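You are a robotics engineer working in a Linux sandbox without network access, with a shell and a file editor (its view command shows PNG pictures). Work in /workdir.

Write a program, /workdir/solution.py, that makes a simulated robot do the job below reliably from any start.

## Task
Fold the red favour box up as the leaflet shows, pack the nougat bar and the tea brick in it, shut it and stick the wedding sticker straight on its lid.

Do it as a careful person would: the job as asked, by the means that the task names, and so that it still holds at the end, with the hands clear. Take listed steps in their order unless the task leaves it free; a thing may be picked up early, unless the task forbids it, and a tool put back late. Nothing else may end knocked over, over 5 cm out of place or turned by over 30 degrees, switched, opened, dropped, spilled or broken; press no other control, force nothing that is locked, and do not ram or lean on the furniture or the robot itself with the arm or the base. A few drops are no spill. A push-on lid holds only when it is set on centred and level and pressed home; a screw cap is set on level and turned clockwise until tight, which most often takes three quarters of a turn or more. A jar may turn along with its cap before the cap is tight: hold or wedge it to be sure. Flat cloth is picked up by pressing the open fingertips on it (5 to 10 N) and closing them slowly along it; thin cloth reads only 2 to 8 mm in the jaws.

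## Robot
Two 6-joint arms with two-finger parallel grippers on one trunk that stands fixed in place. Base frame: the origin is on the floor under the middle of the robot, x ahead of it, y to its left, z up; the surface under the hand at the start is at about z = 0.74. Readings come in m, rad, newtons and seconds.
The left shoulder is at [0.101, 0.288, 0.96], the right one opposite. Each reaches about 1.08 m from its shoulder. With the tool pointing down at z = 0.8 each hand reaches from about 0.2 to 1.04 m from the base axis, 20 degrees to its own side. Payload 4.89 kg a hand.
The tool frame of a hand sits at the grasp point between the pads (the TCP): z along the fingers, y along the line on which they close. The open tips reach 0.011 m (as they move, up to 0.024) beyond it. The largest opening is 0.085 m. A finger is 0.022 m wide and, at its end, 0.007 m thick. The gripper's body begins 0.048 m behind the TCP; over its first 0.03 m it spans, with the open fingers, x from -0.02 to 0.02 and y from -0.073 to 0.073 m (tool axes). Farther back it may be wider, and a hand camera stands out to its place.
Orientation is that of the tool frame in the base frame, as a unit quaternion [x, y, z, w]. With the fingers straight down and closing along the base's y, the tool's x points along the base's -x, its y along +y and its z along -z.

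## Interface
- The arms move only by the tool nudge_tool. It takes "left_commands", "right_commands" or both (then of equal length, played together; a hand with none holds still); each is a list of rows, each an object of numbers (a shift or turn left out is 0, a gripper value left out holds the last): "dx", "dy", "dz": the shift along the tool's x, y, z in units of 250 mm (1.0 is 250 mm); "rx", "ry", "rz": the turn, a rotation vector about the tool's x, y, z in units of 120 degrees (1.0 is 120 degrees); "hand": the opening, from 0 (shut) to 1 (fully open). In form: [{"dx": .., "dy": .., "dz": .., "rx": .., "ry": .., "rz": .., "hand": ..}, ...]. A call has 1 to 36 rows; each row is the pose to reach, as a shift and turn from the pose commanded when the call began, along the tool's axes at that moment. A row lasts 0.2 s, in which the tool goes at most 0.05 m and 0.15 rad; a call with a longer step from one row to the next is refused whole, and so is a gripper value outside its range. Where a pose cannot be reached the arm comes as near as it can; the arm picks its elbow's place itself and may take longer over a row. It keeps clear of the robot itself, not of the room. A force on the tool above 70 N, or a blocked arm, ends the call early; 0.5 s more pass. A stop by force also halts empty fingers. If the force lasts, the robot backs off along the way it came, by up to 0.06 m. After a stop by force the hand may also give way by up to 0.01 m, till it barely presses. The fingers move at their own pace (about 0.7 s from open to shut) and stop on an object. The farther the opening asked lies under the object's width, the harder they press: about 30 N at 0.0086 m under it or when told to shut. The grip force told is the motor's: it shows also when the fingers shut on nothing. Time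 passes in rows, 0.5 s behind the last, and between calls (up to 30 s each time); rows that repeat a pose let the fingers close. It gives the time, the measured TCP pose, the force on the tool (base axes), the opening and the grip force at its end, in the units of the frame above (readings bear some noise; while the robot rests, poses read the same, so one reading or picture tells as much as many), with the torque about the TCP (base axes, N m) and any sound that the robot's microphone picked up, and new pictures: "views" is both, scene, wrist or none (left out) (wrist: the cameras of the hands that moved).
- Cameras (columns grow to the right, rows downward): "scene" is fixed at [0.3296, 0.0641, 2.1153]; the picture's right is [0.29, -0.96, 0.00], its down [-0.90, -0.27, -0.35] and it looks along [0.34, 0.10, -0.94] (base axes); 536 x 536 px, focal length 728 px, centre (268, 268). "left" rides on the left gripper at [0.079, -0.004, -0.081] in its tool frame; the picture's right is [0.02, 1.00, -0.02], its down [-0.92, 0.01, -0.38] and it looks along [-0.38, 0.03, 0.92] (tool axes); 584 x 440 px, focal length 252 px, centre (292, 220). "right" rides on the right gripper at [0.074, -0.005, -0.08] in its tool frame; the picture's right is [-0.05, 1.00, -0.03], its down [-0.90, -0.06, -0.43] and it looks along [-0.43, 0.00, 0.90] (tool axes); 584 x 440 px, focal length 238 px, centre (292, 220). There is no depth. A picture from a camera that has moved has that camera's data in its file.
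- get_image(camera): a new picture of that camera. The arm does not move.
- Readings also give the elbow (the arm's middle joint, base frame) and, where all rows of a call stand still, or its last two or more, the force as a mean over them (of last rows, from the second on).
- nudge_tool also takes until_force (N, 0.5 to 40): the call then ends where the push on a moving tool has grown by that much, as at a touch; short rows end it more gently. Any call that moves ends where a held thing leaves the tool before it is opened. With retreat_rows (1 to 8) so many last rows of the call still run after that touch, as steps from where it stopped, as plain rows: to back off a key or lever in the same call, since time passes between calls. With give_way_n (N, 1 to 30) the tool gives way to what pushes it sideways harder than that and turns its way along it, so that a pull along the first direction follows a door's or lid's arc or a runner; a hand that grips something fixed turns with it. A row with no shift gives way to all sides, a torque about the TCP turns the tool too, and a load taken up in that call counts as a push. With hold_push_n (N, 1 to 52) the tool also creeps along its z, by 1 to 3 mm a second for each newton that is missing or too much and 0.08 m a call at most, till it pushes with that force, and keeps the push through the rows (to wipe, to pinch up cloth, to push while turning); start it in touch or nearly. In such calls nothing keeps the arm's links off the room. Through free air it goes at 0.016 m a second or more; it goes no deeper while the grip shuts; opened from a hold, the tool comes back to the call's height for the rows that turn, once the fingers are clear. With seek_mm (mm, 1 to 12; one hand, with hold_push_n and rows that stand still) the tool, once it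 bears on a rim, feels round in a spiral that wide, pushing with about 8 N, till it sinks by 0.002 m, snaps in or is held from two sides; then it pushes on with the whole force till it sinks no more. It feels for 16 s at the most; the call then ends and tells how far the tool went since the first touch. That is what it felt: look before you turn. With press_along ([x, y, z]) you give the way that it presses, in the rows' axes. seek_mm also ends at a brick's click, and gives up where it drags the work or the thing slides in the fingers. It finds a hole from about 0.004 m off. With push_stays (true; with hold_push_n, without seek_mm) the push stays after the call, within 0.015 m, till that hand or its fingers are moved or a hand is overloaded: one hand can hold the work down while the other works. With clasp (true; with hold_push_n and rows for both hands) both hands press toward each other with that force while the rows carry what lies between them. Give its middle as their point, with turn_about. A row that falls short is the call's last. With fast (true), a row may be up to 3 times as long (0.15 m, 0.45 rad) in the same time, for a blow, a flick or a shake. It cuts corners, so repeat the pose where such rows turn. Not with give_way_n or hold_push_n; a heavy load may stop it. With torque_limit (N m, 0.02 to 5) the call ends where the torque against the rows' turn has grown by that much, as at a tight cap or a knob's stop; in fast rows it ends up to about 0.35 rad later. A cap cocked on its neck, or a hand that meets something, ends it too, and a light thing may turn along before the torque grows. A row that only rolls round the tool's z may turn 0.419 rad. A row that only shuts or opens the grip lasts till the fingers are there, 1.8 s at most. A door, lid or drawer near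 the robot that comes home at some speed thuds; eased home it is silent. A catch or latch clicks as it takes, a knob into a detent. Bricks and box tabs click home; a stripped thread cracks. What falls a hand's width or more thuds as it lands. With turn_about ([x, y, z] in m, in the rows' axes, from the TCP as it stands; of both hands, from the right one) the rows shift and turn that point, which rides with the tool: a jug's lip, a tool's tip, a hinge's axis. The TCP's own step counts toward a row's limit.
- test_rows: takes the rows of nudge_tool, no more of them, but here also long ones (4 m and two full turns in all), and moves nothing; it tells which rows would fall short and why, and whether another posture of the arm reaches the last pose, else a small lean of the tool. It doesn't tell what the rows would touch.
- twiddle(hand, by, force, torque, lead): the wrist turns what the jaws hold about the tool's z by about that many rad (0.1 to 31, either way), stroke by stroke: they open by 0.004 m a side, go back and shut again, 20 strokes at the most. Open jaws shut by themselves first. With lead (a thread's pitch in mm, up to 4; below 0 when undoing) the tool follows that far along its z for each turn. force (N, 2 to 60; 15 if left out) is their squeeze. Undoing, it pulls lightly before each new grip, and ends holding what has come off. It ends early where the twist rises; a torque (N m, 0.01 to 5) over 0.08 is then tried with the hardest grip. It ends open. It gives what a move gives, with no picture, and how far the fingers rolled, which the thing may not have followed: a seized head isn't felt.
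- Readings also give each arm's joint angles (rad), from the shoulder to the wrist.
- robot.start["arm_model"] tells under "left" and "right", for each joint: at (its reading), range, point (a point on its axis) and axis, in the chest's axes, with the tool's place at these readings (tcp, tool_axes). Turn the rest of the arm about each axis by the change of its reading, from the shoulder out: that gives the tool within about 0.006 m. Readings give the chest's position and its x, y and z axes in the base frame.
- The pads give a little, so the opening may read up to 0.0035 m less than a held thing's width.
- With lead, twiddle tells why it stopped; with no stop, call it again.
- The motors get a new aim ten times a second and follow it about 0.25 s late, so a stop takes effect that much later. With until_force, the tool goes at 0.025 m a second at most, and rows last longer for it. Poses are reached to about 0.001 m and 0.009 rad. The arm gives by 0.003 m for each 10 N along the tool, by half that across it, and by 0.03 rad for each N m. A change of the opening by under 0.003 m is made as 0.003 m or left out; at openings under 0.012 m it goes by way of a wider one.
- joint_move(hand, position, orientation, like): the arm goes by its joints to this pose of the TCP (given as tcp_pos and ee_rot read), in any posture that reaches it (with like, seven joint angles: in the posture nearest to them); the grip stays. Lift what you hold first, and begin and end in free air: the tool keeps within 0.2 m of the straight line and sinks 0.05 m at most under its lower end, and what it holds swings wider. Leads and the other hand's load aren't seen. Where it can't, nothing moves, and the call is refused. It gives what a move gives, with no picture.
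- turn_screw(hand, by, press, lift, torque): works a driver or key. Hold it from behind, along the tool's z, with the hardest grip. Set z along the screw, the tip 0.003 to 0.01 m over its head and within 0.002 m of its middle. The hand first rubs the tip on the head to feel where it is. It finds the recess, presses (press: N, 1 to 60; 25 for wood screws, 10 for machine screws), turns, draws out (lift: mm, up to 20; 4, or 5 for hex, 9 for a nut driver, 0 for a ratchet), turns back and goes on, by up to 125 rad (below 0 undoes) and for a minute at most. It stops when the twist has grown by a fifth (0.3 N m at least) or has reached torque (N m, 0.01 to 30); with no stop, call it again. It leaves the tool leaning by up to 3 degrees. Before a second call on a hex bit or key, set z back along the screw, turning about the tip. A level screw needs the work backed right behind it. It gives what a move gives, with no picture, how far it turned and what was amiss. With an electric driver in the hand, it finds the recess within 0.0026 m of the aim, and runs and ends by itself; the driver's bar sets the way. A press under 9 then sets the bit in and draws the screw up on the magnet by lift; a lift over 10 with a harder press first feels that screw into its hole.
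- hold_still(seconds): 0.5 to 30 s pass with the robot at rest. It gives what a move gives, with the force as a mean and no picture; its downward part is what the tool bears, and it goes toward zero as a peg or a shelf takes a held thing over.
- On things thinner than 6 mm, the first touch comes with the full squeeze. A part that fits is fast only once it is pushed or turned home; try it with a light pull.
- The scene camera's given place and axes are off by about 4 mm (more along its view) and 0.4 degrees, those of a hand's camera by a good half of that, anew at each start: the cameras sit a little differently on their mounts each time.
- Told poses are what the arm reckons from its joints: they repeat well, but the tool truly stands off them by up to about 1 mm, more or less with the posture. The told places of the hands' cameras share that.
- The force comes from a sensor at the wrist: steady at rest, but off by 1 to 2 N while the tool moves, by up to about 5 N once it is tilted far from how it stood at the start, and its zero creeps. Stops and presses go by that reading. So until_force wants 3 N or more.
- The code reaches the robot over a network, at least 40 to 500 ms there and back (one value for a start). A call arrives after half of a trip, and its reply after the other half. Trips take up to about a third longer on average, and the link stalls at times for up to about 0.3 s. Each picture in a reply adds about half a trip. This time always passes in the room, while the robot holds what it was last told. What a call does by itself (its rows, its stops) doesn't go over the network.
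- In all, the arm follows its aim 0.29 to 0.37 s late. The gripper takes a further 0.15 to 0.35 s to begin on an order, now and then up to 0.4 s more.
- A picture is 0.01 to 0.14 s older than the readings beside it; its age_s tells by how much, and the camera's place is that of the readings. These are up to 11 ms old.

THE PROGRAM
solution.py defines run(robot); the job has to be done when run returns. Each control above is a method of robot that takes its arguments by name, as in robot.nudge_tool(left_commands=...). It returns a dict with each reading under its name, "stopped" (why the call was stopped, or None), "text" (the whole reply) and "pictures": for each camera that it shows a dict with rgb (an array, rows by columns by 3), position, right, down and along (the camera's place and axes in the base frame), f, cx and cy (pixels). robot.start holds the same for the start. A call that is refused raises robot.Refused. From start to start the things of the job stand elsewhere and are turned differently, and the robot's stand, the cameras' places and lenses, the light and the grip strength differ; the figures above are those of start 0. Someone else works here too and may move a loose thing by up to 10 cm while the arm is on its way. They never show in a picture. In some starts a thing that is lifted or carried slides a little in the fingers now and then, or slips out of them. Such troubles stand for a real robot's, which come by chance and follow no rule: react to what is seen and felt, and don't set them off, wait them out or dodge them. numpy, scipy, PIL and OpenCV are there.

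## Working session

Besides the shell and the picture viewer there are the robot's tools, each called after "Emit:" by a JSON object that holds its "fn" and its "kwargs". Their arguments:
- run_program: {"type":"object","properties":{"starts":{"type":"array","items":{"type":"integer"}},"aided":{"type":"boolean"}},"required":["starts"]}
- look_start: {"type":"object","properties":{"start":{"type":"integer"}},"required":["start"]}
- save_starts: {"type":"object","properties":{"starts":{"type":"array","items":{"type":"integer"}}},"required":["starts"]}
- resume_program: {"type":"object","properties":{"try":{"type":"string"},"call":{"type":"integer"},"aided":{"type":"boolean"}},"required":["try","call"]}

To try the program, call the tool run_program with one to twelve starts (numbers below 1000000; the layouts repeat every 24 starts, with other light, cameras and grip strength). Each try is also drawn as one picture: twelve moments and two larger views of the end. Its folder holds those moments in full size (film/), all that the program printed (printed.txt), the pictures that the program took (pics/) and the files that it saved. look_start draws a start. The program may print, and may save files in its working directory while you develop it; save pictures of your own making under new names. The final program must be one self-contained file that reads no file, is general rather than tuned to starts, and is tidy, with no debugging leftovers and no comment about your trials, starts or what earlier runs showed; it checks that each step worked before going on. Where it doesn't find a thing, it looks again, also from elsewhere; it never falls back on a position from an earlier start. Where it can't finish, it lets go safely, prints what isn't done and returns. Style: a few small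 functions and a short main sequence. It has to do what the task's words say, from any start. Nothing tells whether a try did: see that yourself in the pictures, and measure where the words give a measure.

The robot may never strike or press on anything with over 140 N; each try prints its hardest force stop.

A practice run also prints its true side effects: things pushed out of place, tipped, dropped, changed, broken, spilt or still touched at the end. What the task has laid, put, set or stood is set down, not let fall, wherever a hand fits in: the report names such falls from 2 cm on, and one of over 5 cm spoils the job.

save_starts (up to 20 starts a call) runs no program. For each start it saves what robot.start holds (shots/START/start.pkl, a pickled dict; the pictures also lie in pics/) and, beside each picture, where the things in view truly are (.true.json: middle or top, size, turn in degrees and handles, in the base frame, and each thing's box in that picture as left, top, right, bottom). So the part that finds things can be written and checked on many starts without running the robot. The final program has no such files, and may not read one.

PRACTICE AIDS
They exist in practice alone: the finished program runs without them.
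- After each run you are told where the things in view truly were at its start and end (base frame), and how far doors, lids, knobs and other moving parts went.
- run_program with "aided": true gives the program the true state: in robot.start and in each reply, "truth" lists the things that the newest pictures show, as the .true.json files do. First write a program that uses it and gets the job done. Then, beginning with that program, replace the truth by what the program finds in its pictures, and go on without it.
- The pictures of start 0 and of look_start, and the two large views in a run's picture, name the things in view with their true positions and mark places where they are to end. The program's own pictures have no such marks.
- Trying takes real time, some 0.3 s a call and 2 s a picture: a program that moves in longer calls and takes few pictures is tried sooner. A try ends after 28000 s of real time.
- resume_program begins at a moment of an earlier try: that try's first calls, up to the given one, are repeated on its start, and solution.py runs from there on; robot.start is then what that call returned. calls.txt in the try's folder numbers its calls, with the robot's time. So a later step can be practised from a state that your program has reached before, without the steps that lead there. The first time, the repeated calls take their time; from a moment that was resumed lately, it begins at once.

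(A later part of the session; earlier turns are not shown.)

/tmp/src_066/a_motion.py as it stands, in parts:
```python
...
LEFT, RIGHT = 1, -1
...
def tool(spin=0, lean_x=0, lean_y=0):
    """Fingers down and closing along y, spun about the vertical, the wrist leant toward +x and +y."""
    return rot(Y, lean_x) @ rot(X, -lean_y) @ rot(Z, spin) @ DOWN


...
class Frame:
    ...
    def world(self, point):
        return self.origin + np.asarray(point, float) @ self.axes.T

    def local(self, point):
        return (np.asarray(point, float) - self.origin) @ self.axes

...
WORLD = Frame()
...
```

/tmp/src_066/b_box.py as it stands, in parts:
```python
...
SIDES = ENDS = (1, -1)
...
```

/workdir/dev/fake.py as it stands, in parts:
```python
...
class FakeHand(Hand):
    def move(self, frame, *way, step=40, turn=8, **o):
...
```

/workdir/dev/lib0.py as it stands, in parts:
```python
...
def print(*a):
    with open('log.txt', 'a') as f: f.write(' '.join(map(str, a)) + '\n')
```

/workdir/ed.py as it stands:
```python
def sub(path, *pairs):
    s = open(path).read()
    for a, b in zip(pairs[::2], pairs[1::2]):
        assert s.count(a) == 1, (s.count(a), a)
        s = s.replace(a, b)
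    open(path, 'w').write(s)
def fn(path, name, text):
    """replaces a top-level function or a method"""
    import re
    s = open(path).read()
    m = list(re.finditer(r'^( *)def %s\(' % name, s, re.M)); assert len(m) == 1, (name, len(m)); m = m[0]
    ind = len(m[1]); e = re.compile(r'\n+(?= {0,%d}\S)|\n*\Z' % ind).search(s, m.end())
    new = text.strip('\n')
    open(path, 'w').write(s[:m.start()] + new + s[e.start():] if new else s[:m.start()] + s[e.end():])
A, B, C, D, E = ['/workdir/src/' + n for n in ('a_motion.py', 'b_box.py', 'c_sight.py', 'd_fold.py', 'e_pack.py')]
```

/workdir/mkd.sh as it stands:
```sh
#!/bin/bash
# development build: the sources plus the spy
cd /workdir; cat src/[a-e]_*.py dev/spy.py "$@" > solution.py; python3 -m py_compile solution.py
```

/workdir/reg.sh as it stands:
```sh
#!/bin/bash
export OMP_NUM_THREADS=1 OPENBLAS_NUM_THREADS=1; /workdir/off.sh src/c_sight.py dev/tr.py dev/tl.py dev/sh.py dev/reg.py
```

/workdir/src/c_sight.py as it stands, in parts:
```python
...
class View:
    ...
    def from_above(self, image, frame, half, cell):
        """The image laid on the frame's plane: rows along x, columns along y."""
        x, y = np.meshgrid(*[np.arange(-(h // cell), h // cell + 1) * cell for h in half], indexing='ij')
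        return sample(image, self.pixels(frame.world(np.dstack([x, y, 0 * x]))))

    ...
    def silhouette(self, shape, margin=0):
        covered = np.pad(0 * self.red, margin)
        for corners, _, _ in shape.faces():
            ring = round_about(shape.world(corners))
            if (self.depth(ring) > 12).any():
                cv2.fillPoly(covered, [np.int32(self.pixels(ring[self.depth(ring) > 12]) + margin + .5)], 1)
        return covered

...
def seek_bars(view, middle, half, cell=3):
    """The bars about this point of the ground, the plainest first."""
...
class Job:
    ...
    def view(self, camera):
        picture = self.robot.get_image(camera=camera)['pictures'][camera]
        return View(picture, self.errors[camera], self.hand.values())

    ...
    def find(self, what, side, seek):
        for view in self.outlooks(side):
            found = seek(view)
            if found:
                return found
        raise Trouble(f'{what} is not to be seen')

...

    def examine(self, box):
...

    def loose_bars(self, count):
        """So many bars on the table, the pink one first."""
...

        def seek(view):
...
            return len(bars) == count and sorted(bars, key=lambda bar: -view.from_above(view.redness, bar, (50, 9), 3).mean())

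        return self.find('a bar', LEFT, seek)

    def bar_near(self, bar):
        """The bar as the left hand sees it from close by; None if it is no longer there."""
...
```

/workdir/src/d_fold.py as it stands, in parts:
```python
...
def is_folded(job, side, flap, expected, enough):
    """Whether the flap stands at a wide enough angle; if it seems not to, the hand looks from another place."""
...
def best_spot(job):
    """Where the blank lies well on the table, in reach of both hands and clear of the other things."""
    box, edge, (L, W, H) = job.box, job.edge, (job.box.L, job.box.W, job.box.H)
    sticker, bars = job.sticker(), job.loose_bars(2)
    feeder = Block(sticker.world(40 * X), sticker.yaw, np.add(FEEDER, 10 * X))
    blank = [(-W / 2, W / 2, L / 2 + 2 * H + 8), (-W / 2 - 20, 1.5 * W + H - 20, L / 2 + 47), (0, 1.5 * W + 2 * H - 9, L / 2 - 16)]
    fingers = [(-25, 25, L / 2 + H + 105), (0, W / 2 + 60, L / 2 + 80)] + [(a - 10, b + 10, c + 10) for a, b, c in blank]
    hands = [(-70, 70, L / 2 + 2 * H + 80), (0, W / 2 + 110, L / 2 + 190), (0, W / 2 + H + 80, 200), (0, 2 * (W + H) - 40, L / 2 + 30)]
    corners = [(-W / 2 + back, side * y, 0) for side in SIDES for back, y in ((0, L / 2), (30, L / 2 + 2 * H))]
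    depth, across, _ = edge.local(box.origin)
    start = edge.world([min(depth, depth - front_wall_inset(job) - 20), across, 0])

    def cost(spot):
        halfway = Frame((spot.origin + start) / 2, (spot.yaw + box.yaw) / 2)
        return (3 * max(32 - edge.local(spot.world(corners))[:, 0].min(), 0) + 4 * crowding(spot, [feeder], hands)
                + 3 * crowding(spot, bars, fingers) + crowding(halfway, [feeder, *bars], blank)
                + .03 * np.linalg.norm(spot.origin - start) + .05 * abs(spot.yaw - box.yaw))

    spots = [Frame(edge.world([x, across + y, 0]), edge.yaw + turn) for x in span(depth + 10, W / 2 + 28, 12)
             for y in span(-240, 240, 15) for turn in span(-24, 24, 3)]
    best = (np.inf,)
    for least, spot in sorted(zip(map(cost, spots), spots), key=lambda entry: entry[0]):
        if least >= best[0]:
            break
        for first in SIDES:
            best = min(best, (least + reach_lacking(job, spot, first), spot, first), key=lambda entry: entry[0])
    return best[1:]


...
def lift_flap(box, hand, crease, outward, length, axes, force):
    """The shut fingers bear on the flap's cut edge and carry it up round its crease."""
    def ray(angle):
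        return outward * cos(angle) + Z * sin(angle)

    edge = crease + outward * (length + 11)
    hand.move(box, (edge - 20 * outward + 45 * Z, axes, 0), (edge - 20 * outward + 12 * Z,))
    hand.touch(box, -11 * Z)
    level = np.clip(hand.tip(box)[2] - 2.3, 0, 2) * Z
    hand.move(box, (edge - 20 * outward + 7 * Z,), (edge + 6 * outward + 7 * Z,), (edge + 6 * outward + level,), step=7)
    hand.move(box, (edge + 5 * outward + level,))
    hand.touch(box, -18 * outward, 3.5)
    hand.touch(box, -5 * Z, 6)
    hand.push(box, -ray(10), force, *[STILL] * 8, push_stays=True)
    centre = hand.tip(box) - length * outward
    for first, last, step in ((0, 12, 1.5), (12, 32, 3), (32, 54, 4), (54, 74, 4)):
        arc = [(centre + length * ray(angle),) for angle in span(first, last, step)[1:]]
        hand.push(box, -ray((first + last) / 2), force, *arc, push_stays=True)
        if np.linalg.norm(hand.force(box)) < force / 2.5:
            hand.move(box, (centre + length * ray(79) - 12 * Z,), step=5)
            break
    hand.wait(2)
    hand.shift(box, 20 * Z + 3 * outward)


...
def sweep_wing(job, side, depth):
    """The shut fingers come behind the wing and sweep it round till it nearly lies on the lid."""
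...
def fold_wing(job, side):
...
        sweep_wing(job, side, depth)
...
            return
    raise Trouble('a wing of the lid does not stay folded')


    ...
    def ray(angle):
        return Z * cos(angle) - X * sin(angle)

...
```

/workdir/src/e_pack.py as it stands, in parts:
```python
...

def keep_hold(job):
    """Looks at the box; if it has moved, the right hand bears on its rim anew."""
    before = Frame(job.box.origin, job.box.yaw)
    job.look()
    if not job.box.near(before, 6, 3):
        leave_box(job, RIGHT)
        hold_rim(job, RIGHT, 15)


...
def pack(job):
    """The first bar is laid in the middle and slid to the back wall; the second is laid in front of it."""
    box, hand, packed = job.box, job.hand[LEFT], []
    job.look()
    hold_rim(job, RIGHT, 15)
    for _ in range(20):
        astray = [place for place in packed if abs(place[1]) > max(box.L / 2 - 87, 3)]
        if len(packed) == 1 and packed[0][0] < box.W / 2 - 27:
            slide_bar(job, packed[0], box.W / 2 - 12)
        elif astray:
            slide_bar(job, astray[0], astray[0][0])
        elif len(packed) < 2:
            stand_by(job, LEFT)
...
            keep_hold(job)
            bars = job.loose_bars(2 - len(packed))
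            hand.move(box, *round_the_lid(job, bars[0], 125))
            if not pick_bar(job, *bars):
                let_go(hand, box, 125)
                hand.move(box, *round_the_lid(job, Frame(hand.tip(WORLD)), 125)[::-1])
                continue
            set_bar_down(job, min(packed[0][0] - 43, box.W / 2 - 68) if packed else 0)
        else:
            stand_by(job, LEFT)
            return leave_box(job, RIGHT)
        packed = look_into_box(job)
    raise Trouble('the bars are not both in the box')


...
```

View /workdir/v/a.png

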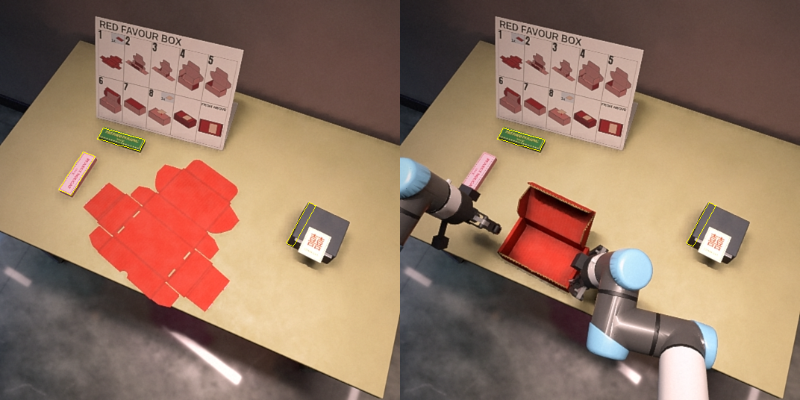

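```bash
cd /workdir; python3 - <<'E'
from ed import *
sub(C,'''    def park(self):
        for side, hand in self.hand.items():
            hand.move(WORLD, ((400, side * 400, 960), tool(), 85))
''','''    def park(self, sides=SIDES):
        for side in sides:
            self.hand[side].move(WORLD, ((400, side * 400, 960), tool(), 85))
''')
fn(C,'loose_bars','''
    def loose_bars(self, count):
        """So many bars on the table, the pink one first."""
        def lies_free(view, bar):
            covered = view.from_above(np.maximum(view.silhouette(self.box), view.hidden), bar, (60, 15), 3).mean()
            return covered < .6 and 0 < self.edge.local(bar.origin)[0] < 500 and self.box.local(bar.origin)[1] > -60

        def seek(view):
            bars = [bar for bar in seek_bars(view, self.edge.world([250, 200, 0]), 540) if lies_free(view, bar)][:count]
            return len(bars) == count and sorted(bars, key=lambda bar: -view.from_above(view.redness, bar, (50, 9), 3).mean())

        return self.find('a bar', LEFT, seek)
''')
sub(E,'''            keep_hold(job)
            bars =''','''            job.park([LEFT])
            keep_hold(job)
            bars =''')
sub(D,'centre + length * ray(74) - 12 * Z','centre + length * ray(79) - 12 * Z',
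'''    for depth in (-6, -6, -1):
        sweep_wing(job, side, depth)
        if is_folded(job, side, ('wing', side), 90, 78):''','''    for depth, enough in ((-6, 78), (-6, 66), (-1, 60)):
        sweep_wing(job, side, depth)
        if is_folded(job, side, ('wing', side), 90, enough):''')
E
./mkd.sh; ./reg.sh <<'E'
lo=[];fe=[]
for f in sorted(glob.glob('runs/06[568]*/*bars.pkl')+glob.glob('runs/072*/*bars.pkl')):
    p=pickle.load(open(f,'rb')); b=p['after']['box']; B=Frame(b['origin'],b['yaw']); T=p['allT']
    for k in ('nougat bar','tea brick'):
        q=B.local(np.array(T[k]['centre'])*1000)
        if np.hypot(*q[:2])>70: lo.append(q[1])
    fe.append(B.local(np.array(T['wedding sticker']['centre'])*1000)[1])
print(np.sort(lo)[:6],np.sort(fe)[-8:])
E
grep -n "^#4[0-3]\|^ *#4[0-3]" runs/072_start93/log.txt | cut -c1-160
```

```text
[153.1 154.1 156.7 157.3 157.3 159.3] [-200.  -198.1 -198.1 -189.9 -189.8 -171.2 -154.2 -154. ]
39:#401 in box 27,-1 | n 28,-0,14
40:#409 bar near None
41:  #425 set_bar_down:1405 stopped: stopped in row 7 (left hand): the held thing left the tool; the commanded pose is now the measured one
42: #431 over -30,-1,92 f1,0,0 g37 n 27,-1,14/-1/0 
43:#433 in box 27,-1 | n 27,-1,14
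```

Emit:
{"fn": "run_program", "kwargs": {"starts": [92,99,100,101,102,103,104,105,106,107], "aided": true}}

```text
start 92: the program ran to its end; ended at 1183 s after 528 calls; force stops 0; side effects: none; picture: runs/073_start92/film.png
truly, at the start (base frame, m): red favour box middle [0.735, 0.1, 0.743], turned -102.0 degrees; nougat bar middle [0.812, 0.403, 0.752], turned -177.0 degrees; red favour box inside top [0.739, 0.099, 0.745], turned -102.0 degrees; tea brick middle [0.976, 0.354, 0.752], turned -82.0 degrees; wedding sticker middle [0.904, -0.286, 0.816], turned -91.0 degrees; red favour box left front ear middle [0.677, 0.239, 0.743], turned to -0.0 degrees (shut 90.0, open 0.0); red favour box front wall middle [0.649, 0.119, 0.743], turned to 0.0 degrees (shut 90.0, open 0.0); red favour box left wall top middle [0.77, 0.262, 0.743], turned to 0.0 degrees (shut 90.0, open 0.0); red favour box left inner wall middle [0.777, 0.294, 0.743], turned to 0.0 degrees (shut 90.0, open 0.0); red favour box left outer wall middle [0.763, 0.229, 0.743], turned to -0.0 degrees (shut 90.0, open 0.0); red favour box right inner wall middle [0.693, -0.094, 0.743], turned to 0.0 degrees (shut 90.0, open 0.0); red favour box right wall top middle [0.7, -0.061, 0.743], turned to 0.0 degrees (shut 90.0, open 0.0); red favour box right outer wall middle [0.707, -0.029, 0.743], turned to -0.0 degrees (shut 90.0, open 0.0); red favour box right front ear middle [0.624, -0.002, 0.743], turned to -0.0 degrees (shut 90.0, open 0.0); red favour box right back ear middle [0.793, -0.039, 0.743], turned to 0.0 degrees (shut 90.0, open 0.0); red favour box left back ear middle [0.846, 0.202, 0.743], turned to 0.0 degrees (shut 90.0, open 0.0)
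truly, at the end (base frame, m): wedding sticker middle [0.693, 0.081, 0.803], turned -90.0 degrees; red favour box left wall top middle [0.692, 0.199, 0.804], turned to 91.5 degrees (shut 90.0, open 0.0); red favour box left outer wall middle [0.692, 0.202, 0.774], turned to 89.5 degrees (shut 90.0, open 0.0); red favour box left inner wall middle [0.692, 0.195, 0.774], turned to 87.8 degrees (shut 90.0, open 0.0); red favour box front wall middle [0.635, 0.1, 0.773], turned to 89.4 degrees (shut 90.0, open 0.0); red favour box tuck flap middle [0.638, 0.1, 0.772], turned to 88.1 degrees (shut 90.0, open 0.0)
truly, parts that move: red favour box left front ear turns from 90 (shut) to 0 (open) degrees: -0 at the start, -25.9 to 138 on the way, 89.5 at the end; red favour box front wall turns from 90 (shut) to 0 (open) degrees: 0 at the start, -19.1 to 147.3 on the way, 89.4 at the end; red favour box left wall top turns from 90 (shut) to 0 (open) degrees: 0 at the start, -3 to 93.8 on the way, 91.5 at the end; red favour box left inner wall turns from 90 (shut) to 0 (open) degrees: 0 at the start, 0 to 110.9 on the way, 87.8 at the end; red favour box left outer wall turns from 90 (shut) to 0 (open) degrees: -0 at the start, -0 to 91.8 on the way, 89.5 at the end; red favour box right inner wall turns from 90 (shut) to 0 (open) degrees: 0 at the start, 0 to 109.4 on the way, 87.6 at the end; red favour box right wall top turns from 90 (shut) to 0 (open) degrees: 0 at the start, -2.7 to 94.3 on the way, 91.7 at the end; red favour box right outer wall turns from 90 (shut) to 0 (open) degrees: -0 at the start, -0.9 to 90.5 on the way, 89.5 at the end

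start 99: the program ran to its end; ended at 1135 s after 535 calls; force stops 0; side effects: none; picture: runs/073_start99/film.png
truly, at the start (base frame, m): red favour box middle [0.701, 0.154, 0.746], turned -92.0 degrees; nougat bar middle [0.678, 0.488, 0.754], turned 11.0 degrees; red favour box inside top [0.705, 0.154, 0.747], turned -92.0 degrees; tea brick middle [0.832, 0.472, 0.754], turned 110.0 degrees; wedding sticker middle [0.881, -0.061, 0.819], turned -77.0 degrees; red favour box right front ear middle [0.612, 0.041, 0.746], turned to -0.0 degrees (shut 90.0, open 0.0); red favour box right wall top middle [0.694, -0.009, 0.746], turned to 0.0 degrees (shut 90.0, open 0.0); red favour box right inner wall middle [0.693, -0.044, 0.746], turned to 0.0 degrees (shut 90.0, open 0.0); red favour box right outer wall middle [0.696, 0.026, 0.746], turned to -0.0 degrees (shut 90.0, open 0.0); red favour box front wall middle [0.616, 0.158, 0.746], turned to 0.0 degrees (shut 90.0, open 0.0); red favour box left inner wall middle [0.71, 0.353, 0.746], turned to 0.0 degrees (shut 90.0, open 0.0); red favour box left front ear middle [0.622, 0.275, 0.746], turned to -0.0 degrees (shut 90.0, open 0.0); red favour box left wall top middle [0.708, 0.318, 0.746], turned to 0.0 degrees (shut 90.0, open 0.0); red favour box right back ear middle [0.781, 0.033, 0.746], turned to 0.0 degrees (shut 90.0, open 0.0); red favour box left outer wall middle [0.707, 0.283, 0.746], turned to -0.0 degrees (shut 90.0, open 0.0); red favour box back wall middle [0.788, 0.151, 0.746], turned to -0.0 degrees (shut 90.0, open 0.0)
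truly, at the end (base frame, m): wedding sticker middle [0.675, 0.175, 0.809], turned -89.0 degrees; red favour box left wall top middle [0.667, 0.288, 0.809], turned to 88.3 degrees (shut 90.0, open 0.0); red favour box left inner wall middle [0.667, 0.284, 0.778], turned to 91.0 degrees (shut 90.0, open 0.0); red favour box front wall middle [0.615, 0.193, 0.777], turned to 89.4 degrees (shut 90.0, open 0.0); red favour box tuck flap middle [0.618, 0.193, 0.776], turned to 88.1 degrees (shut 90.0, open 0.0); red favour box lid middle [0.67, 0.194, 0.807], turned to 91.5 degrees (shut 90.0, open 0.0); red favour box back wall middle [0.723, 0.196, 0.778], turned to 91.0 degrees (shut 90.0, open 0.0); red favour box right wall top middle [0.672, 0.101, 0.809], turned to 92.0 degrees (shut 90.0, open 0.0); red favour box right lid wing middle [0.673, 0.11, 0.784], turned to 92.0 degrees (shut 90.0, open 0.0); red favour box right inner wall middle [0.672, 0.104, 0.778], turned to 87.3 degrees (shut 90.0, open 0.0); red favour box right outer wall middle [0.672, 0.097, 0.778], turned to 89.6 degrees (shut 90.0, open 0.0)
truly, parts that move: red favour box right front ear turns from 90 (shut) to 0 (open) degrees: -0 at the start, -25.9 to 140.7 on the way, 89.5 at the end; red favour box right wall top turns from 90 (shut) to 0 (open) degrees: 0 at the start, -3.2 to 94.3 on the way, 92 at the end; red favour box right inner wall turns from 90 (shut) to 0 (open) degrees: 0 at the start, 0 to 107.3 on the way, 87.3 at the end; red favour box right outer wall turns from 90 (shut) to 0 (open) degrees: -0 at the start, -0.6 to 90.5 on the way, 89.6 at the end; red favour box front wall turns from 90 (shut) to 0 (open) degrees: 0 at the start, -19.5 to 147.4 on the way, 89.4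 at the end; red favour box left inner wall turns from 90 (shut) to 0 (open) degrees: 0 at the start, 0 to 110.7 on the way, 91 at the end; red favour box left front ear turns from 90 (shut) to 0 (open) degrees: -0 at the start, -25.9 to 138.7 on the way, 89.5 at the end; red favour box left wall top turns from 90 (shut) to 0 (open) degrees: 0 at the start, -3 to 91.2 on the way, 88.3 at the end

start 100: the program ran to its end; ended at 1095 s after 510 calls; force stops 0; side effects: none; picture: runs/073_start100/film.png
truly, at the start (base frame, m): red favour box middle [0.708, -0.11, 0.735], turned -98.0 degrees; nougat bar middle [0.883, 0.161, 0.744], turned -127.0 degrees; red favour box inside top [0.712, -0.111, 0.737], turned -98.0 degrees; tea brick middle [0.821, 0.261, 0.744], turned 17.0 degrees; wedding sticker middle [0.965, -0.321, 0.808], turned -86.0 degrees; red favour box right inner wall middle [0.679, -0.308, 0.735], turned to 0.0 degrees (shut 90.0, open 0.0); red favour box right wall top middle [0.684, -0.273, 0.735], turned to 0.0 degrees (shut 90.0, open 0.0); red favour box right outer wall middle [0.69, -0.237, 0.735], turned to -0.0 degrees (shut 90.0, open 0.0); red favour box right back ear middle [0.776, -0.236, 0.735], turned to 0.0 degrees (shut 90.0, open 0.0); red favour box right front ear middle [0.607, -0.211, 0.735], turned to -0.0 degrees (shut 90.0, open 0.0); red favour box right lid wing middle [0.863, -0.242, 0.735], turned to 0.0 degrees (shut 90.0, open 0.0); red favour box left inner wall middle [0.737, 0.088, 0.735], turned to 0.0 degrees (shut 90.0, open 0.0); red favour box left wall top middle [0.732, 0.052, 0.735], turned to 0.0 degrees (shut 90.0, open 0.0); red favour box left front ear middle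 [0.64, 0.016, 0.735], turned to -0.0 degrees (shut 90.0, open 0.0); red favour box front wall middle [0.623, -0.098, 0.735], turned to -0.0 degrees (shut 90.0, open 0.0); red favour box back wall middle [0.794, -0.123, 0.735], turned to -0.0 degrees (shut 90.0, open 0.0)
truly, at the end (base frame, m): wedding sticker middle [0.71, -0.131, 0.802], turned -92.0 degrees; red favour box right wall top middle [0.701, -0.202, 0.802], turned to 92.1 degrees (shut 90.0, open 0.0); red favour box right outer wall middle [0.701, -0.205, 0.769], turned to 89.6 degrees (shut 90.0, open 0.0); red favour box right inner wall middle [0.701, -0.198, 0.769], turned to 87.3 degrees (shut 90.0, open 0.0); red favour box right lid wing middle [0.702, -0.193, 0.775], turned to 91.1 degrees (shut 90.0, open 0.0); red favour box front wall middle [0.651, -0.108, 0.768], turned to 89.3 degrees (shut 90.0, open 0.0); red favour box tuck flap middle [0.654, -0.108, 0.767], turned to 88.1 degrees (shut 90.0, open 0.0)
truly, parts that move: red favour box right inner wall turns from 90 (shut) to 0 (open) degrees: 0 at the start, 0 to 108.1 on the way, 87.3 at the end; red favour box right wall top turns from 90 (shut) to 0 (open) degrees: 0 at the start, -3.2 to 94.3 on the way, 92.1 at the end; red favour box right outer wall turns from 90 (shut) to 0 (open) degrees: -0 at the start, -0.8 to 90.4 on the way, 89.6 at the end; red favour box right back ear turns from 90 (shut) to 0 (open) degrees: 0 at the start, -28 to 153.5 on the way, 89.5 at the end; red favour box right front ear turns from 90 (shut) to 0 (open) degrees: -0 at the start, -27.8 to 137.5 on the way, 89.5 at the end; red favour box right lid wing turns from 90 (shut) to 0 (open) degrees: 0 at the start, 0 to 155.5 on the way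, 91.1 at the end; red favour box left inner wall turns from 90 (shut) to 0 (open) degrees: 0 at the start, 0 to 112.6 on the way, 94.1 at the end; red favour box left wall top turns from 90 (shut) to 0 (open) degrees: 0 at the start, -3.1 to 89 on the way, 85.2 at the end

start 101: the program ran to its end; ended at 1165 s after 516 calls; force stops 0; side effects: none; picture: runs/073_start101/film.png
truly, at the start (base frame, m): red favour box middle [0.77, 0.246, 0.75], turned -72.0 degrees; nougat bar middle [0.792, 0.589, 0.759], turned 21.0 degrees; red favour box inside top [0.774, 0.247, 0.752], turned -72.0 degrees; tea brick middle [0.565, 0.597, 0.759], turned 66.0 degrees; wedding sticker middle [0.913, -0.065, 0.823], turned -89.0 degrees; red favour box left inner wall middle [0.712, 0.429, 0.75], turned to 0.0 degrees (shut 90.0, open 0.0); red favour box left wall top middle [0.722, 0.398, 0.75], turned to 0.0 degrees (shut 90.0, open 0.0); red favour box left front ear middle [0.651, 0.332, 0.75], turned to -0.0 degrees (shut 90.0, open 0.0); red favour box left outer wall middle [0.732, 0.366, 0.75], turned to -0.0 degrees (shut 90.0, open 0.0); red favour box right front ear middle [0.723, 0.107, 0.75], turned to -0.0 degrees (shut 90.0, open 0.0); red favour box left back ear middle [0.817, 0.385, 0.75], turned to 0.0 degrees (shut 90.0, open 0.0); red favour box front wall middle [0.686, 0.219, 0.75], turned to 0.0 degrees (shut 90.0, open 0.0); red favour box right wall top middle [0.818, 0.094, 0.75], turned to 0.0 degrees (shut 90.0, open 0.0); red favour box right inner wall middle [0.828, 0.063, 0.75], turned to 0.0 degrees (shut 90.0, open 0.0); red favour box right outer wall middle [0.808, 0.126, 0.75], turned to -0.0 degrees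 (shut 90.0, open 0.0); red favour box left lid wing middle [0.905, 0.401, 0.75], turned to 0.0 degrees (shut 90.0, open 0.0)
truly, at the end (base frame, m): wedding sticker middle [0.676, 0.206, 0.809], turned -87.0 degrees; red favour box left wall top middle [0.669, 0.318, 0.81], turned to 89.7 degrees (shut 90.0, open 0.0); red favour box front wall middle [0.616, 0.222, 0.78], turned to 89.4 degrees (shut 90.0, open 0.0); red favour box left inner wall middle [0.669, 0.314, 0.781], turned to 89.7 degrees (shut 90.0, open 0.0); red favour box tuck flap middle [0.619, 0.222, 0.779], turned to 88.1 degrees (shut 90.0, open 0.0); red favour box lid middle [0.676, 0.226, 0.808], turned to 91.5 degrees (shut 90.0, open 0.0); red favour box back wall middle [0.733, 0.23, 0.78], turned to 90.8 degrees (shut 90.0, open 0.0); red favour box right wall top middle [0.681, 0.133, 0.81], turned to 91.4 degrees (shut 90.0, open 0.0); red favour box right lid wing middle [0.682, 0.142, 0.786], turned to 90.9 degrees (shut 90.0, open 0.0); red favour box right inner wall middle [0.681, 0.137, 0.781], turned to 88.0 degrees (shut 90.0, open 0.0); red favour box right outer wall middle [0.682, 0.13, 0.78], turned to 89.5 degrees (shut 90.0, open 0.0)
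truly, parts that move: red favour box left inner wall turns from 90 (shut) to 0 (open) degrees: 0 at the start, 0 to 110.9 on the way, 89.7 at the end; red favour box left wall top turns from 90 (shut) to 0 (open) degrees: 0 at the start, -3.1 to 91.4 on the way, 89.7 at the end; red favour box left front ear turns from 90 (shut) to 0 (open) degrees: -0 at the start, -23.4 to 138.8 on the way, 89.5 at the end; red favour box left outer wall turns from 90 (shut) to 0 (open) degrees: -0 at the start, -0 to 91.7 on the way, 89.5 at the end; red favour box right front ear turns from 90 (shut) to 0 (open) degrees: -0 at the start, -23.4 to 139.9 on the way, 89.5 at the end; red favour box left back ear turns from 90 (shut) to 0 (open) degrees: 0 at the start, -27.9 to 153.1 on the way, 89.5 at the end; red favour box front wall turns from 90 (shut) to 0 (open) degrees: 0 at the start, -19.1 to 146.5 on the way, 89.4 at the end; red favour box right wall top turns from 90 (shut) to 0 (open) degrees: 0 at the start, -3 to 94.3 on the way, 91.4 at the end

start 102: the program ran to its end; ended at 1070 s after 524 calls; force stops 0; side effects: none; picture: runs/073_start102/film.png
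truly, at the start (base frame, m): red favour box middle [0.763, -0.091, 0.749], turned -117.0 degrees; nougat bar middle [1.002, 0.126, 0.757], turned -27.0 degrees; red favour box inside top [0.767, -0.093, 0.75], turned -117.0 degrees; tea brick middle [0.995, 0.01, 0.757], turned -23.0 degrees; wedding sticker middle [0.943, -0.456, 0.822], turned -104.0 degrees; red favour box right inner wall middle [0.67, -0.271, 0.749], turned to 0.0 degrees (shut 90.0, open 0.0); red favour box right wall top middle [0.686, -0.24, 0.749], turned to 0.0 degrees (shut 90.0, open 0.0); red favour box right front ear middle [0.63, -0.158, 0.749], turned to -0.0 degrees (shut 90.0, open 0.0); red favour box right outer wall middle [0.703, -0.208, 0.749], turned to -0.0 degrees (shut 90.0, open 0.0); red favour box left front ear middle [0.74, 0.056, 0.749], turned to -0.0 degrees (shut 90.0, open 0.0); red favour box right back ear middle [0.786, -0.238, 0.749], turned to 0.0 degrees (shut 90.0, open 0.0); red favour box front wall middle [0.684, -0.05, 0.749], turned to 0.0 degrees (shut 90.0, open 0.0); red favour box left outer wall middle [0.824, 0.025, 0.749], turned to -0.0 degrees (shut 90.0, open 0.0); red favour box right lid wing middle [0.87, -0.272, 0.749], turned to 0.0 degrees (shut 90.0, open 0.0); red favour box left wall top middle [0.84, 0.057, 0.749], turned to 0.0 degrees (shut 90.0, open 0.0); red favour box left inner wall middle [0.856, 0.088, 0.749], turned to 0.0 degrees (shut 90.0, open 0.0)
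truly, at the end (base frame, m): wedding sticker middle [0.734, -0.155, 0.814], turned -93.0 degrees; red favour box right wall top middle [0.73, -0.23, 0.814], turned to 87.2 degrees (shut 90.0, open 0.0); red favour box right outer wall middle [0.73, -0.234, 0.782], turned to 89.6 degrees (shut 90.0, open 0.0); red favour box right inner wall middle [0.73, -0.227, 0.782], turned to 92.2 degrees (shut 90.0, open 0.0); red favour box right lid wing middle [0.731, -0.222, 0.788], turned to 89.7 degrees (shut 90.0, open 0.0); red favour box front wall middle [0.676, -0.133, 0.781], turned to 89.4 degrees (shut 90.0, open 0.0); red favour box tuck flap middle [0.68, -0.133, 0.78], turned to 88.1 degrees (shut 90.0, open 0.0)
truly, parts that move: red favour box right inner wall turns from 90 (shut) to 0 (open) degrees: 0 at the start, 0 to 111.4 on the way, 92.2 at the end; red favour box right wall top turns from 90 (shut) to 0 (open) degrees: 0 at the start, -3.1 to 89.7 on the way, 87.2 at the end; red favour box right front ear turns from 90 (shut) to 0 (open) degrees: -0 at the start, -27 to 138.9 on the way, 89.5 at the end; red favour box right outer wall turns from 90 (shut) to 0 (open) degrees: -0 at the start, -0.4 to 91.3 on the way, 89.6 at the end; red favour box left front ear turns from 90 (shut) to 0 (open) degrees: -0 at the start, -27 to 139.9 on the way, 89.5 at the end; red favour box right back ear turns from 90 (shut) to 0 (open) degrees: 0 at the start, -28.5 to 157.1 on the way, 89.5 at the end; red favour box front wall turns from 90 (shut) to 0 (open) degrees: 0 at the start, -20 to 147.7 on the way, 89.4 at the end; red favour box left outer wall turns from 90 (shut) to 0 (open) degrees: -0 at the start, -2 to 90.4 on the way, 89.6 at the end

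start 103: the program ran to its end; ended at 1126 s after 508 calls; force stops 0; side effects: none; picture: runs/073_start103/film.png
truly, at the start (base frame, m): red favour box middle [0.735, -0.067, 0.747], turned -97.0 degrees; nougat bar middle [0.741, 0.25, 0.756], turned -3.0 degrees; red favour box inside top [0.739, -0.068, 0.749], turned -97.0 degrees; tea brick middle [0.901, 0.233, 0.756], turned 99.0 degrees; wedding sticker middle [0.998, -0.313, 0.82], turned -71.0 degrees; red favour box right front ear middle [0.629, -0.174, 0.747], turned to -0.0 degrees (shut 90.0, open 0.0); red favour box right inner wall middle [0.709, -0.269, 0.747], turned to 0.0 degrees (shut 90.0, open 0.0); red favour box right wall top middle [0.714, -0.233, 0.747], turned to 0.0 degrees (shut 90.0, open 0.0); red favour box right outer wall middle [0.718, -0.196, 0.747], turned to -0.0 degrees (shut 90.0, open 0.0); red favour box front wall middle [0.643, -0.056, 0.747], turned to 0.0 degrees (shut 90.0, open 0.0); red favour box left front ear middle [0.659, 0.062, 0.747], turned to -0.0 degrees (shut 90.0, open 0.0); red favour box right back ear middle [0.81, -0.197, 0.747], turned to 0.0 degrees (shut 90.0, open 0.0); red favour box left inner wall middle [0.76, 0.134, 0.747], turned to 0.0 degrees (shut 90.0, open 0.0); red favour box left wall top middle [0.755, 0.098, 0.747], turned to 0.0 degrees (shut 90.0, open 0.0); red favour box left outer wall middle [0.751, 0.061, 0.747], turned to -0.0 degrees (shut 90.0, open 0.0); red favour box back wall middle [0.827, -0.079, 0.747], turned to -0.0 degrees (shut 90.0, open 0.0)
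truly, at the end (base frame, m): wedding sticker middle [0.722, -0.09, 0.814], turned -88.0 degrees; red favour box right wall top middle [0.724, -0.162, 0.814], turned to 92.2 degrees (shut 90.0, open 0.0); red favour box right outer wall middle [0.724, -0.166, 0.781], turned to 89.6 degrees (shut 90.0, open 0.0); red favour box right inner wall middle [0.724, -0.158, 0.781], turned to 87.2 degrees (shut 90.0, open 0.0); red favour box right lid wing middle [0.725, -0.154, 0.787], turned to 90.6 degrees (shut 90.0, open 0.0)
truly, parts that move: red favour box right front ear turns from 90 (shut) to 0 (open) degrees: -0 at the start, -27.5 to 138.4 on the way, 89.5 at the end; red favour box right inner wall turns from 90 (shut) to 0 (open) degrees: 0 at the start, 0 to 108.2 on the way, 87.2 at the end; red favour box right wall top turns from 90 (shut) to 0 (open) degrees: 0 at the start, -3.4 to 94.6 on the way, 92.2 at the end; red favour box right outer wall turns from 90 (shut) to 0 (open) degrees: -0 at the start, -3.7 to 90.4 on the way, 89.6 at the end; red favour box front wall turns from 90 (shut) to 0 (open) degrees: 0 at the start, -18.9 to 147.8 on the way, 89.4 at the end; red favour box left front ear turns from 90 (shut) to 0 (open) degrees: -0 at the start, -27.5 to 137.3 on the way, 89.5 at the end; red favour box right back ear turns from 90 (shut) to 0 (open) degrees: 0 at the start, -28.1 to 152.5 on the way, 89.5 at the end; red favour box left inner wall turns from 90 (shut) to 0 (open) degrees: 0 at the start, 0 to 116.9 on the way, 95.4 at the end

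start 104: the program ran to its end; ended at 1206 s after 524 calls; force stops 0; side effects: none; picture: runs/073_start104/film.png
truly, at the start (base frame, m): red favour box middle [0.718, 0.135, 0.746], turned -86.0 degrees; nougat bar middle [0.739, 0.453, 0.754], turned 14.0 degrees; red favour box inside top [0.722, 0.135, 0.747], turned -86.0 degrees; tea brick middle [0.821, 0.351, 0.754], turned -33.0 degrees; wedding sticker middle [0.871, -0.253, 0.818], turned -87.0 degrees; red favour box right front ear middle [0.641, 0.018, 0.746], turned to -0.0 degrees (shut 90.0, open 0.0); red favour box left front ear middle [0.624, 0.238, 0.746], turned to -0.0 degrees (shut 90.0, open 0.0); red favour box left inner wall middle [0.704, 0.33, 0.746], turned to 0.0 degrees (shut 90.0, open 0.0); red favour box right inner wall middle [0.733, -0.061, 0.746], turned to 0.0 degrees (shut 90.0, open 0.0); red favour box left wall top middle [0.706, 0.294, 0.746], turned to 0.0 degrees (shut 90.0, open 0.0); red favour box right wall top middle [0.73, -0.025, 0.746], turned to 0.0 degrees (shut 90.0, open 0.0); red favour box left outer wall middle [0.709, 0.257, 0.746], turned to -0.0 degrees (shut 90.0, open 0.0); red favour box right outer wall middle [0.728, 0.012, 0.746], turned to -0.0 degrees (shut 90.0, open 0.0); red favour box front wall middle [0.631, 0.128, 0.746], turned to 0.0 degrees (shut 90.0, open 0.0); red favour box left back ear middle [0.796, 0.251, 0.746], turned to 0.0 degrees (shut 90.0, open 0.0); red favour box right back ear middle [0.813, 0.031, 0.746], turned to 0.0 degrees (shut 90.0, open 0.0)
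truly, at the end (base frame, m): wedding sticker middle [0.688, 0.114, 0.812], turned -84.0 degrees; red favour box left wall top middle [0.678, 0.221, 0.813], turned to 86.7 degrees (shut 90.0, open 0.0); red favour box left inner wall middle [0.678, 0.217, 0.78], turned to 92.7 degrees (shut 90.0, open 0.0); red favour box front wall middle [0.633, 0.129, 0.779], turned to 89.3 degrees (shut 90.0, open 0.0); red favour box tuck flap middle [0.636, 0.129, 0.778], turned to 88.1 degrees (shut 90.0, open 0.0); red favour box lid middle [0.687, 0.135, 0.81], turned to 91.5 degrees (shut 90.0, open 0.0)
truly, parts that move: red favour box right front ear turns from 90 (shut) to 0 (open) degrees: -0 at the start, -27.8 to 139.1 on the way, 89.5 at the end; red favour box left front ear turns from 90 (shut) to 0 (open) degrees: -0 at the start, -27.8 to 140.2 on the way, 89.5 at the end; red favour box left inner wall turns from 90 (shut) to 0 (open) degrees: 0 at the start, 0 to 111.2 on the way, 92.7 at the end; red favour box right inner wall turns from 90 (shut) to 0 (open) degrees: 0 at the start, 0 to 99.5 on the way, 86.4 at the end; red favour box left wall top turns from 90 (shut) to 0 (open) degrees: 0 at the start, -3.4 to 89.4 on the way, 86.7 at the end; red favour box right wall top turns from 90 (shut) to 0 (open) degrees: 0 at the start, -3.4 to 98.4 on the way, 93 at the end; red favour box left outer wall turns from 90 (shut) to 0 (open) degrees: -0 at the start, -0 to 92.3 on the way, 89.6 at the end; red favour box right outer wall turns from 90 (shut) to 0 (open) degrees: -0 at the start, -0.6 to 90.4 on the way, 89.6 at the end

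start 105: the program ran to its end; ended at 1073 s after 548 calls; force stops 0; side effects: none; picture: runs/073_start105/film.png
truly, at the start (base frame, m): red favour box middle [0.74, -0.143, 0.751], turned -97.0 degrees; nougat bar middle [1.004, 0.07, 0.759], turned -83.0 degrees; red favour box inside top [0.744, -0.143, 0.752], turned -97.0 degrees; tea brick middle [0.753, 0.251, 0.759], turned -93.0 degrees; wedding sticker middle [0.769, -0.461, 0.824], turned -94.0 degrees; red favour box right front ear middle [0.637, -0.245, 0.751], turned to -0.0 degrees (shut 90.0, open 0.0); red favour box right wall top middle [0.72, -0.299, 0.751], turned to 0.0 degrees (shut 90.0, open 0.0); red favour box right outer wall middle [0.724, -0.265, 0.751], turned to -0.0 degrees (shut 90.0, open 0.0); red favour box right inner wall middle [0.715, -0.332, 0.751], turned to 0.0 degrees (shut 90.0, open 0.0); red favour box front wall middle [0.65, -0.131, 0.751], turned to 0.0 degrees (shut 90.0, open 0.0); red favour box right back ear middle [0.813, -0.268, 0.751], turned to 0.0 degrees (shut 90.0, open 0.0); red favour box left front ear middle [0.666, -0.018, 0.751], turned to -0.0 degrees (shut 90.0, open 0.0); label feeder middle [0.814, -0.464, 0.787], turned -94.0 degrees; red favour box back wall middle [0.83, -0.154, 0.751], turned to -0.0 degrees (shut 90.0, open 0.0); red favour box left inner wall middle [0.764, 0.047, 0.751], turned to 0.0 degrees (shut 90.0, open 0.0); red favour box left wall top middle [0.76, 0.013, 0.751], turned to 0.0 degrees (shut 90.0, open 0.0)
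truly, at the end (base frame, m): wedding sticker middle [0.705, -0.127, 0.812], turned -93.0 degrees; red favour box right wall top middle [0.696, -0.195, 0.813], turned to 92.4 degrees (shut 90.0, open 0.0); red favour box right outer wall middle [0.696, -0.198, 0.782], turned to 89.6 degrees (shut 90.0, open 0.0); red favour box right inner wall middle [0.696, -0.191, 0.782], turned to 86.9 degrees (shut 90.0, open 0.0); red favour box right lid wing middle [0.698, -0.187, 0.787], turned to 90.8 degrees (shut 90.0, open 0.0); red favour box front wall middle [0.64, -0.104, 0.781], turned to 89.4 degrees (shut 90.0, open 0.0); red favour box tuck flap middle [0.643, -0.104, 0.781], turned to 88.1 degrees (shut 90.0, open 0.0); red favour box lid middle [0.701, -0.107, 0.81], turned to 91.5 degrees (shut 90.0, open 0.0)
truly, parts that move: red favour box right front ear turns from 90 (shut) to 0 (open) degrees: -0 at the start, -27.8 to 138.6 on the way, 89.5 at the end; red favour box right wall top turns from 90 (shut) to 0 (open) degrees: 0 at the start, -3.1 to 96.5 on the way, 92.4 at the end; red favour box right outer wall turns from 90 (shut) to 0 (open) degrees: -0 at the start, -0.8 to 90.4 on the way, 89.6 at the end; red favour box right inner wall turns from 90 (shut) to 0 (open) degrees: 0 at the start, 0 to 109.1 on the way, 86.9 at the end; red favour box front wall turns from 90 (shut) to 0 (open) degrees: 0 at the start, -19.3 to 148.4 on the way, 89.4 at the end; red favour box right back ear turns from 90 (shut) to 0 (open) degrees: 0 at the start, -27.8 to 152.3 on the way, 89.5 at the end; red favour box left front ear turns from 90 (shut) to 0 (open) degrees: -0 at the start, -27.8 to 140.3 on the way, 89.5 at the end; red favour box back wall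 turns from 90 (shut) to 0 (open) degrees: -0 at the start, -0 to 148.1 on the way, 90.8 at the end

start 106: the program ran to its end; ended at 1192 s after 508 calls; force stops 0; side effects: none; picture: runs/073_start106/film.png
truly, at the start (base frame, m): red favour box middle [0.727, -0.005, 0.74], turned -108.0 degrees; nougat bar middle [0.96, 0.246, 0.749], turned 121.0 degrees; red favour box inside top [0.732, -0.006, 0.742], turned -108.0 degrees; tea brick middle [0.797, 0.332, 0.749], turned 31.0 degrees; wedding sticker middle [1.014, -0.328, 0.813], turned -50.0 degrees; red favour box left front ear middle [0.678, 0.132, 0.74], turned to -0.0 degrees (shut 90.0, open 0.0); red favour box left inner wall middle [0.788, 0.185, 0.74], turned to 0.0 degrees (shut 90.0, open 0.0); red favour box left wall top middle [0.777, 0.151, 0.74], turned to 0.0 degrees (shut 90.0, open 0.0); red favour box left outer wall middle [0.766, 0.116, 0.74], turned to -0.0 degrees (shut 90.0, open 0.0); red favour box right front ear middle [0.608, -0.089, 0.74], turned to -0.0 degrees (shut 90.0, open 0.0); red favour box right inner wall middle [0.667, -0.195, 0.74], turned to 0.0 degrees (shut 90.0, open 0.0); red favour box front wall middle [0.642, 0.022, 0.74], turned to 0.0 degrees (shut 90.0, open 0.0); red favour box right wall top middle [0.678, -0.161, 0.74], turned to 0.0 degrees (shut 90.0, open 0.0); red favour box right outer wall middle [0.689, -0.126, 0.74], turned to -0.0 degrees (shut 90.0, open 0.0); red favour box right back ear middle [0.777, -0.142, 0.74], turned to 0.0 degrees (shut 90.0, open 0.0); red favour box left back ear middle [0.847, 0.079, 0.74], turned to 0.0 degrees (shut 90.0, open 0.0)
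truly, at the end (base frame, m): wedding sticker middle [0.709, -0.021, 0.805], turned -91.0 degrees
truly, parts that move: red favour box left front ear turns from 90 (shut) to 0 (open) degrees: -0 at the start, -26.4 to 140 on the way, 89.5 at the end; red favour box left inner wall turns from 90 (shut) to 0 (open) degrees: 0 at the start, 0 to 112.2 on the way, 92.8 at the end; red favour box left wall top turns from 90 (shut) to 0 (open) degrees: 0 at the start, -3 to 89.1 on the way, 86.6 at the end; red favour box left outer wall turns from 90 (shut) to 0 (open) degrees: -0 at the start, -0 to 91.8 on the way, 89.6 at the end; red favour box right front ear turns from 90 (shut) to 0 (open) degrees: -0 at the start, -26.4 to 140.4 on the way, 89.5 at the end; red favour box right inner wall turns from 90 (shut) to 0 (open) degrees: 0 at the start, 0 to 107.6 on the way, 87.5 at the end; red favour box front wall turns from 90 (shut) to 0 (open) degrees: 0 at the start, -19 to 147.5 on the way, 89.4 at the end; red favour box right wall top turns from 90 (shut) to 0 (open) degrees: 0 at the start, -3.1 to 94.2 on the way, 91.9 at the end

start 107: the program ran to its end; ended at 1211 s after 528 calls; force stops 0; side effects: none; picture: runs/073_start107/film.png
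truly, at the start (base frame, m): red favour box middle [0.747, -0.036, 0.742], turned -71.0 degrees; nougat bar middle [0.863, 0.383, 0.75], turned 95.0 degrees; red favour box inside top [0.75, -0.035, 0.743], turned -71.0 degrees; tea brick middle [0.978, 0.182, 0.75], turned -162.0 degrees; wedding sticker middle [0.754, -0.33, 0.814], turned -86.0 degrees; red favour box right front ear middle [0.706, -0.174, 0.742], turned to -0.0 degrees (shut 90.0, open 0.0); red favour box front wall middle [0.666, -0.064, 0.742], turned to 0.0 degrees (shut 90.0, open 0.0); red favour box right outer wall middle [0.789, -0.157, 0.742], turned to -0.0 degrees (shut 90.0, open 0.0); red favour box right wall top middle [0.8, -0.189, 0.742], turned to 0.0 degrees (shut 90.0, open 0.0); label feeder middle [0.799, -0.327, 0.778], turned -86.0 degrees; red favour box right inner wall middle [0.811, -0.221, 0.742], turned to 0.0 degrees (shut 90.0, open 0.0); red favour box left front ear middle [0.629, 0.047, 0.742], turned to -0.0 degrees (shut 90.0, open 0.0); red favour box right back ear middle [0.864, -0.119, 0.742], turned to 0.0 degrees (shut 90.0, open 0.0); red favour box left outer wall middle [0.704, 0.085, 0.742], turned to -0.0 degrees (shut 90.0, open 0.0); red favour box back wall middle [0.827, -0.008, 0.742], turned to -0.0 degrees (shut 90.0, open 0.0); red favour box left inner wall middle [0.682, 0.149, 0.742], turned to 0.0 degrees (shut 90.0, open 0.0)
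truly, at the end (base frame, m): wedding sticker middle [0.729, 0.023, 0.803], turned -86.0 degrees; red favour box left wall top middle [0.716, 0.138, 0.804], turned to 88.9 degrees (shut 90.0, open 0.0)
truly, parts that move: red favour box right front ear turns from 90 (shut) to 0 (open) degrees: -0 at the start, -23.7 to 139.8 on the way, 89.5 at the end; red favour box front wall turns from 90 (shut) to 0 (open) degrees: 0 at the start, -18.9 to 146.7 on the way, 89.4 at the end; red favour box right outer wall turns from 90 (shut) to 0 (open) degrees: -0 at the start, -1.8 to 90.4 on the way, 89.6 at the end; red favour box right wall top turns from 90 (shut) to 0 (open) degrees: 0 at the start, -3.3 to 94.8 on the way, 92.2 at the end; red favour box right inner wall turns from 90 (shut) to 0 (open) degrees: 0 at the start, 0 to 108.9 on the way, 87.1 at the end; red favour box left front ear turns from 90 (shut) to 0 (open) degrees: -0 at the start, -23.6 to 139.9 on the way, 89.5 at the end; red favour box right back ear turns from 90 (shut) to 0 (open) degrees: 0 at the start, -27.8 to 152.6 on the way, 89.5 at the end; red favour box left outer wall turns from 90 (shut) to 0 (open) degrees: -0 at the start, -0.9 to 91.9 on the way, 89.6 at the end
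```

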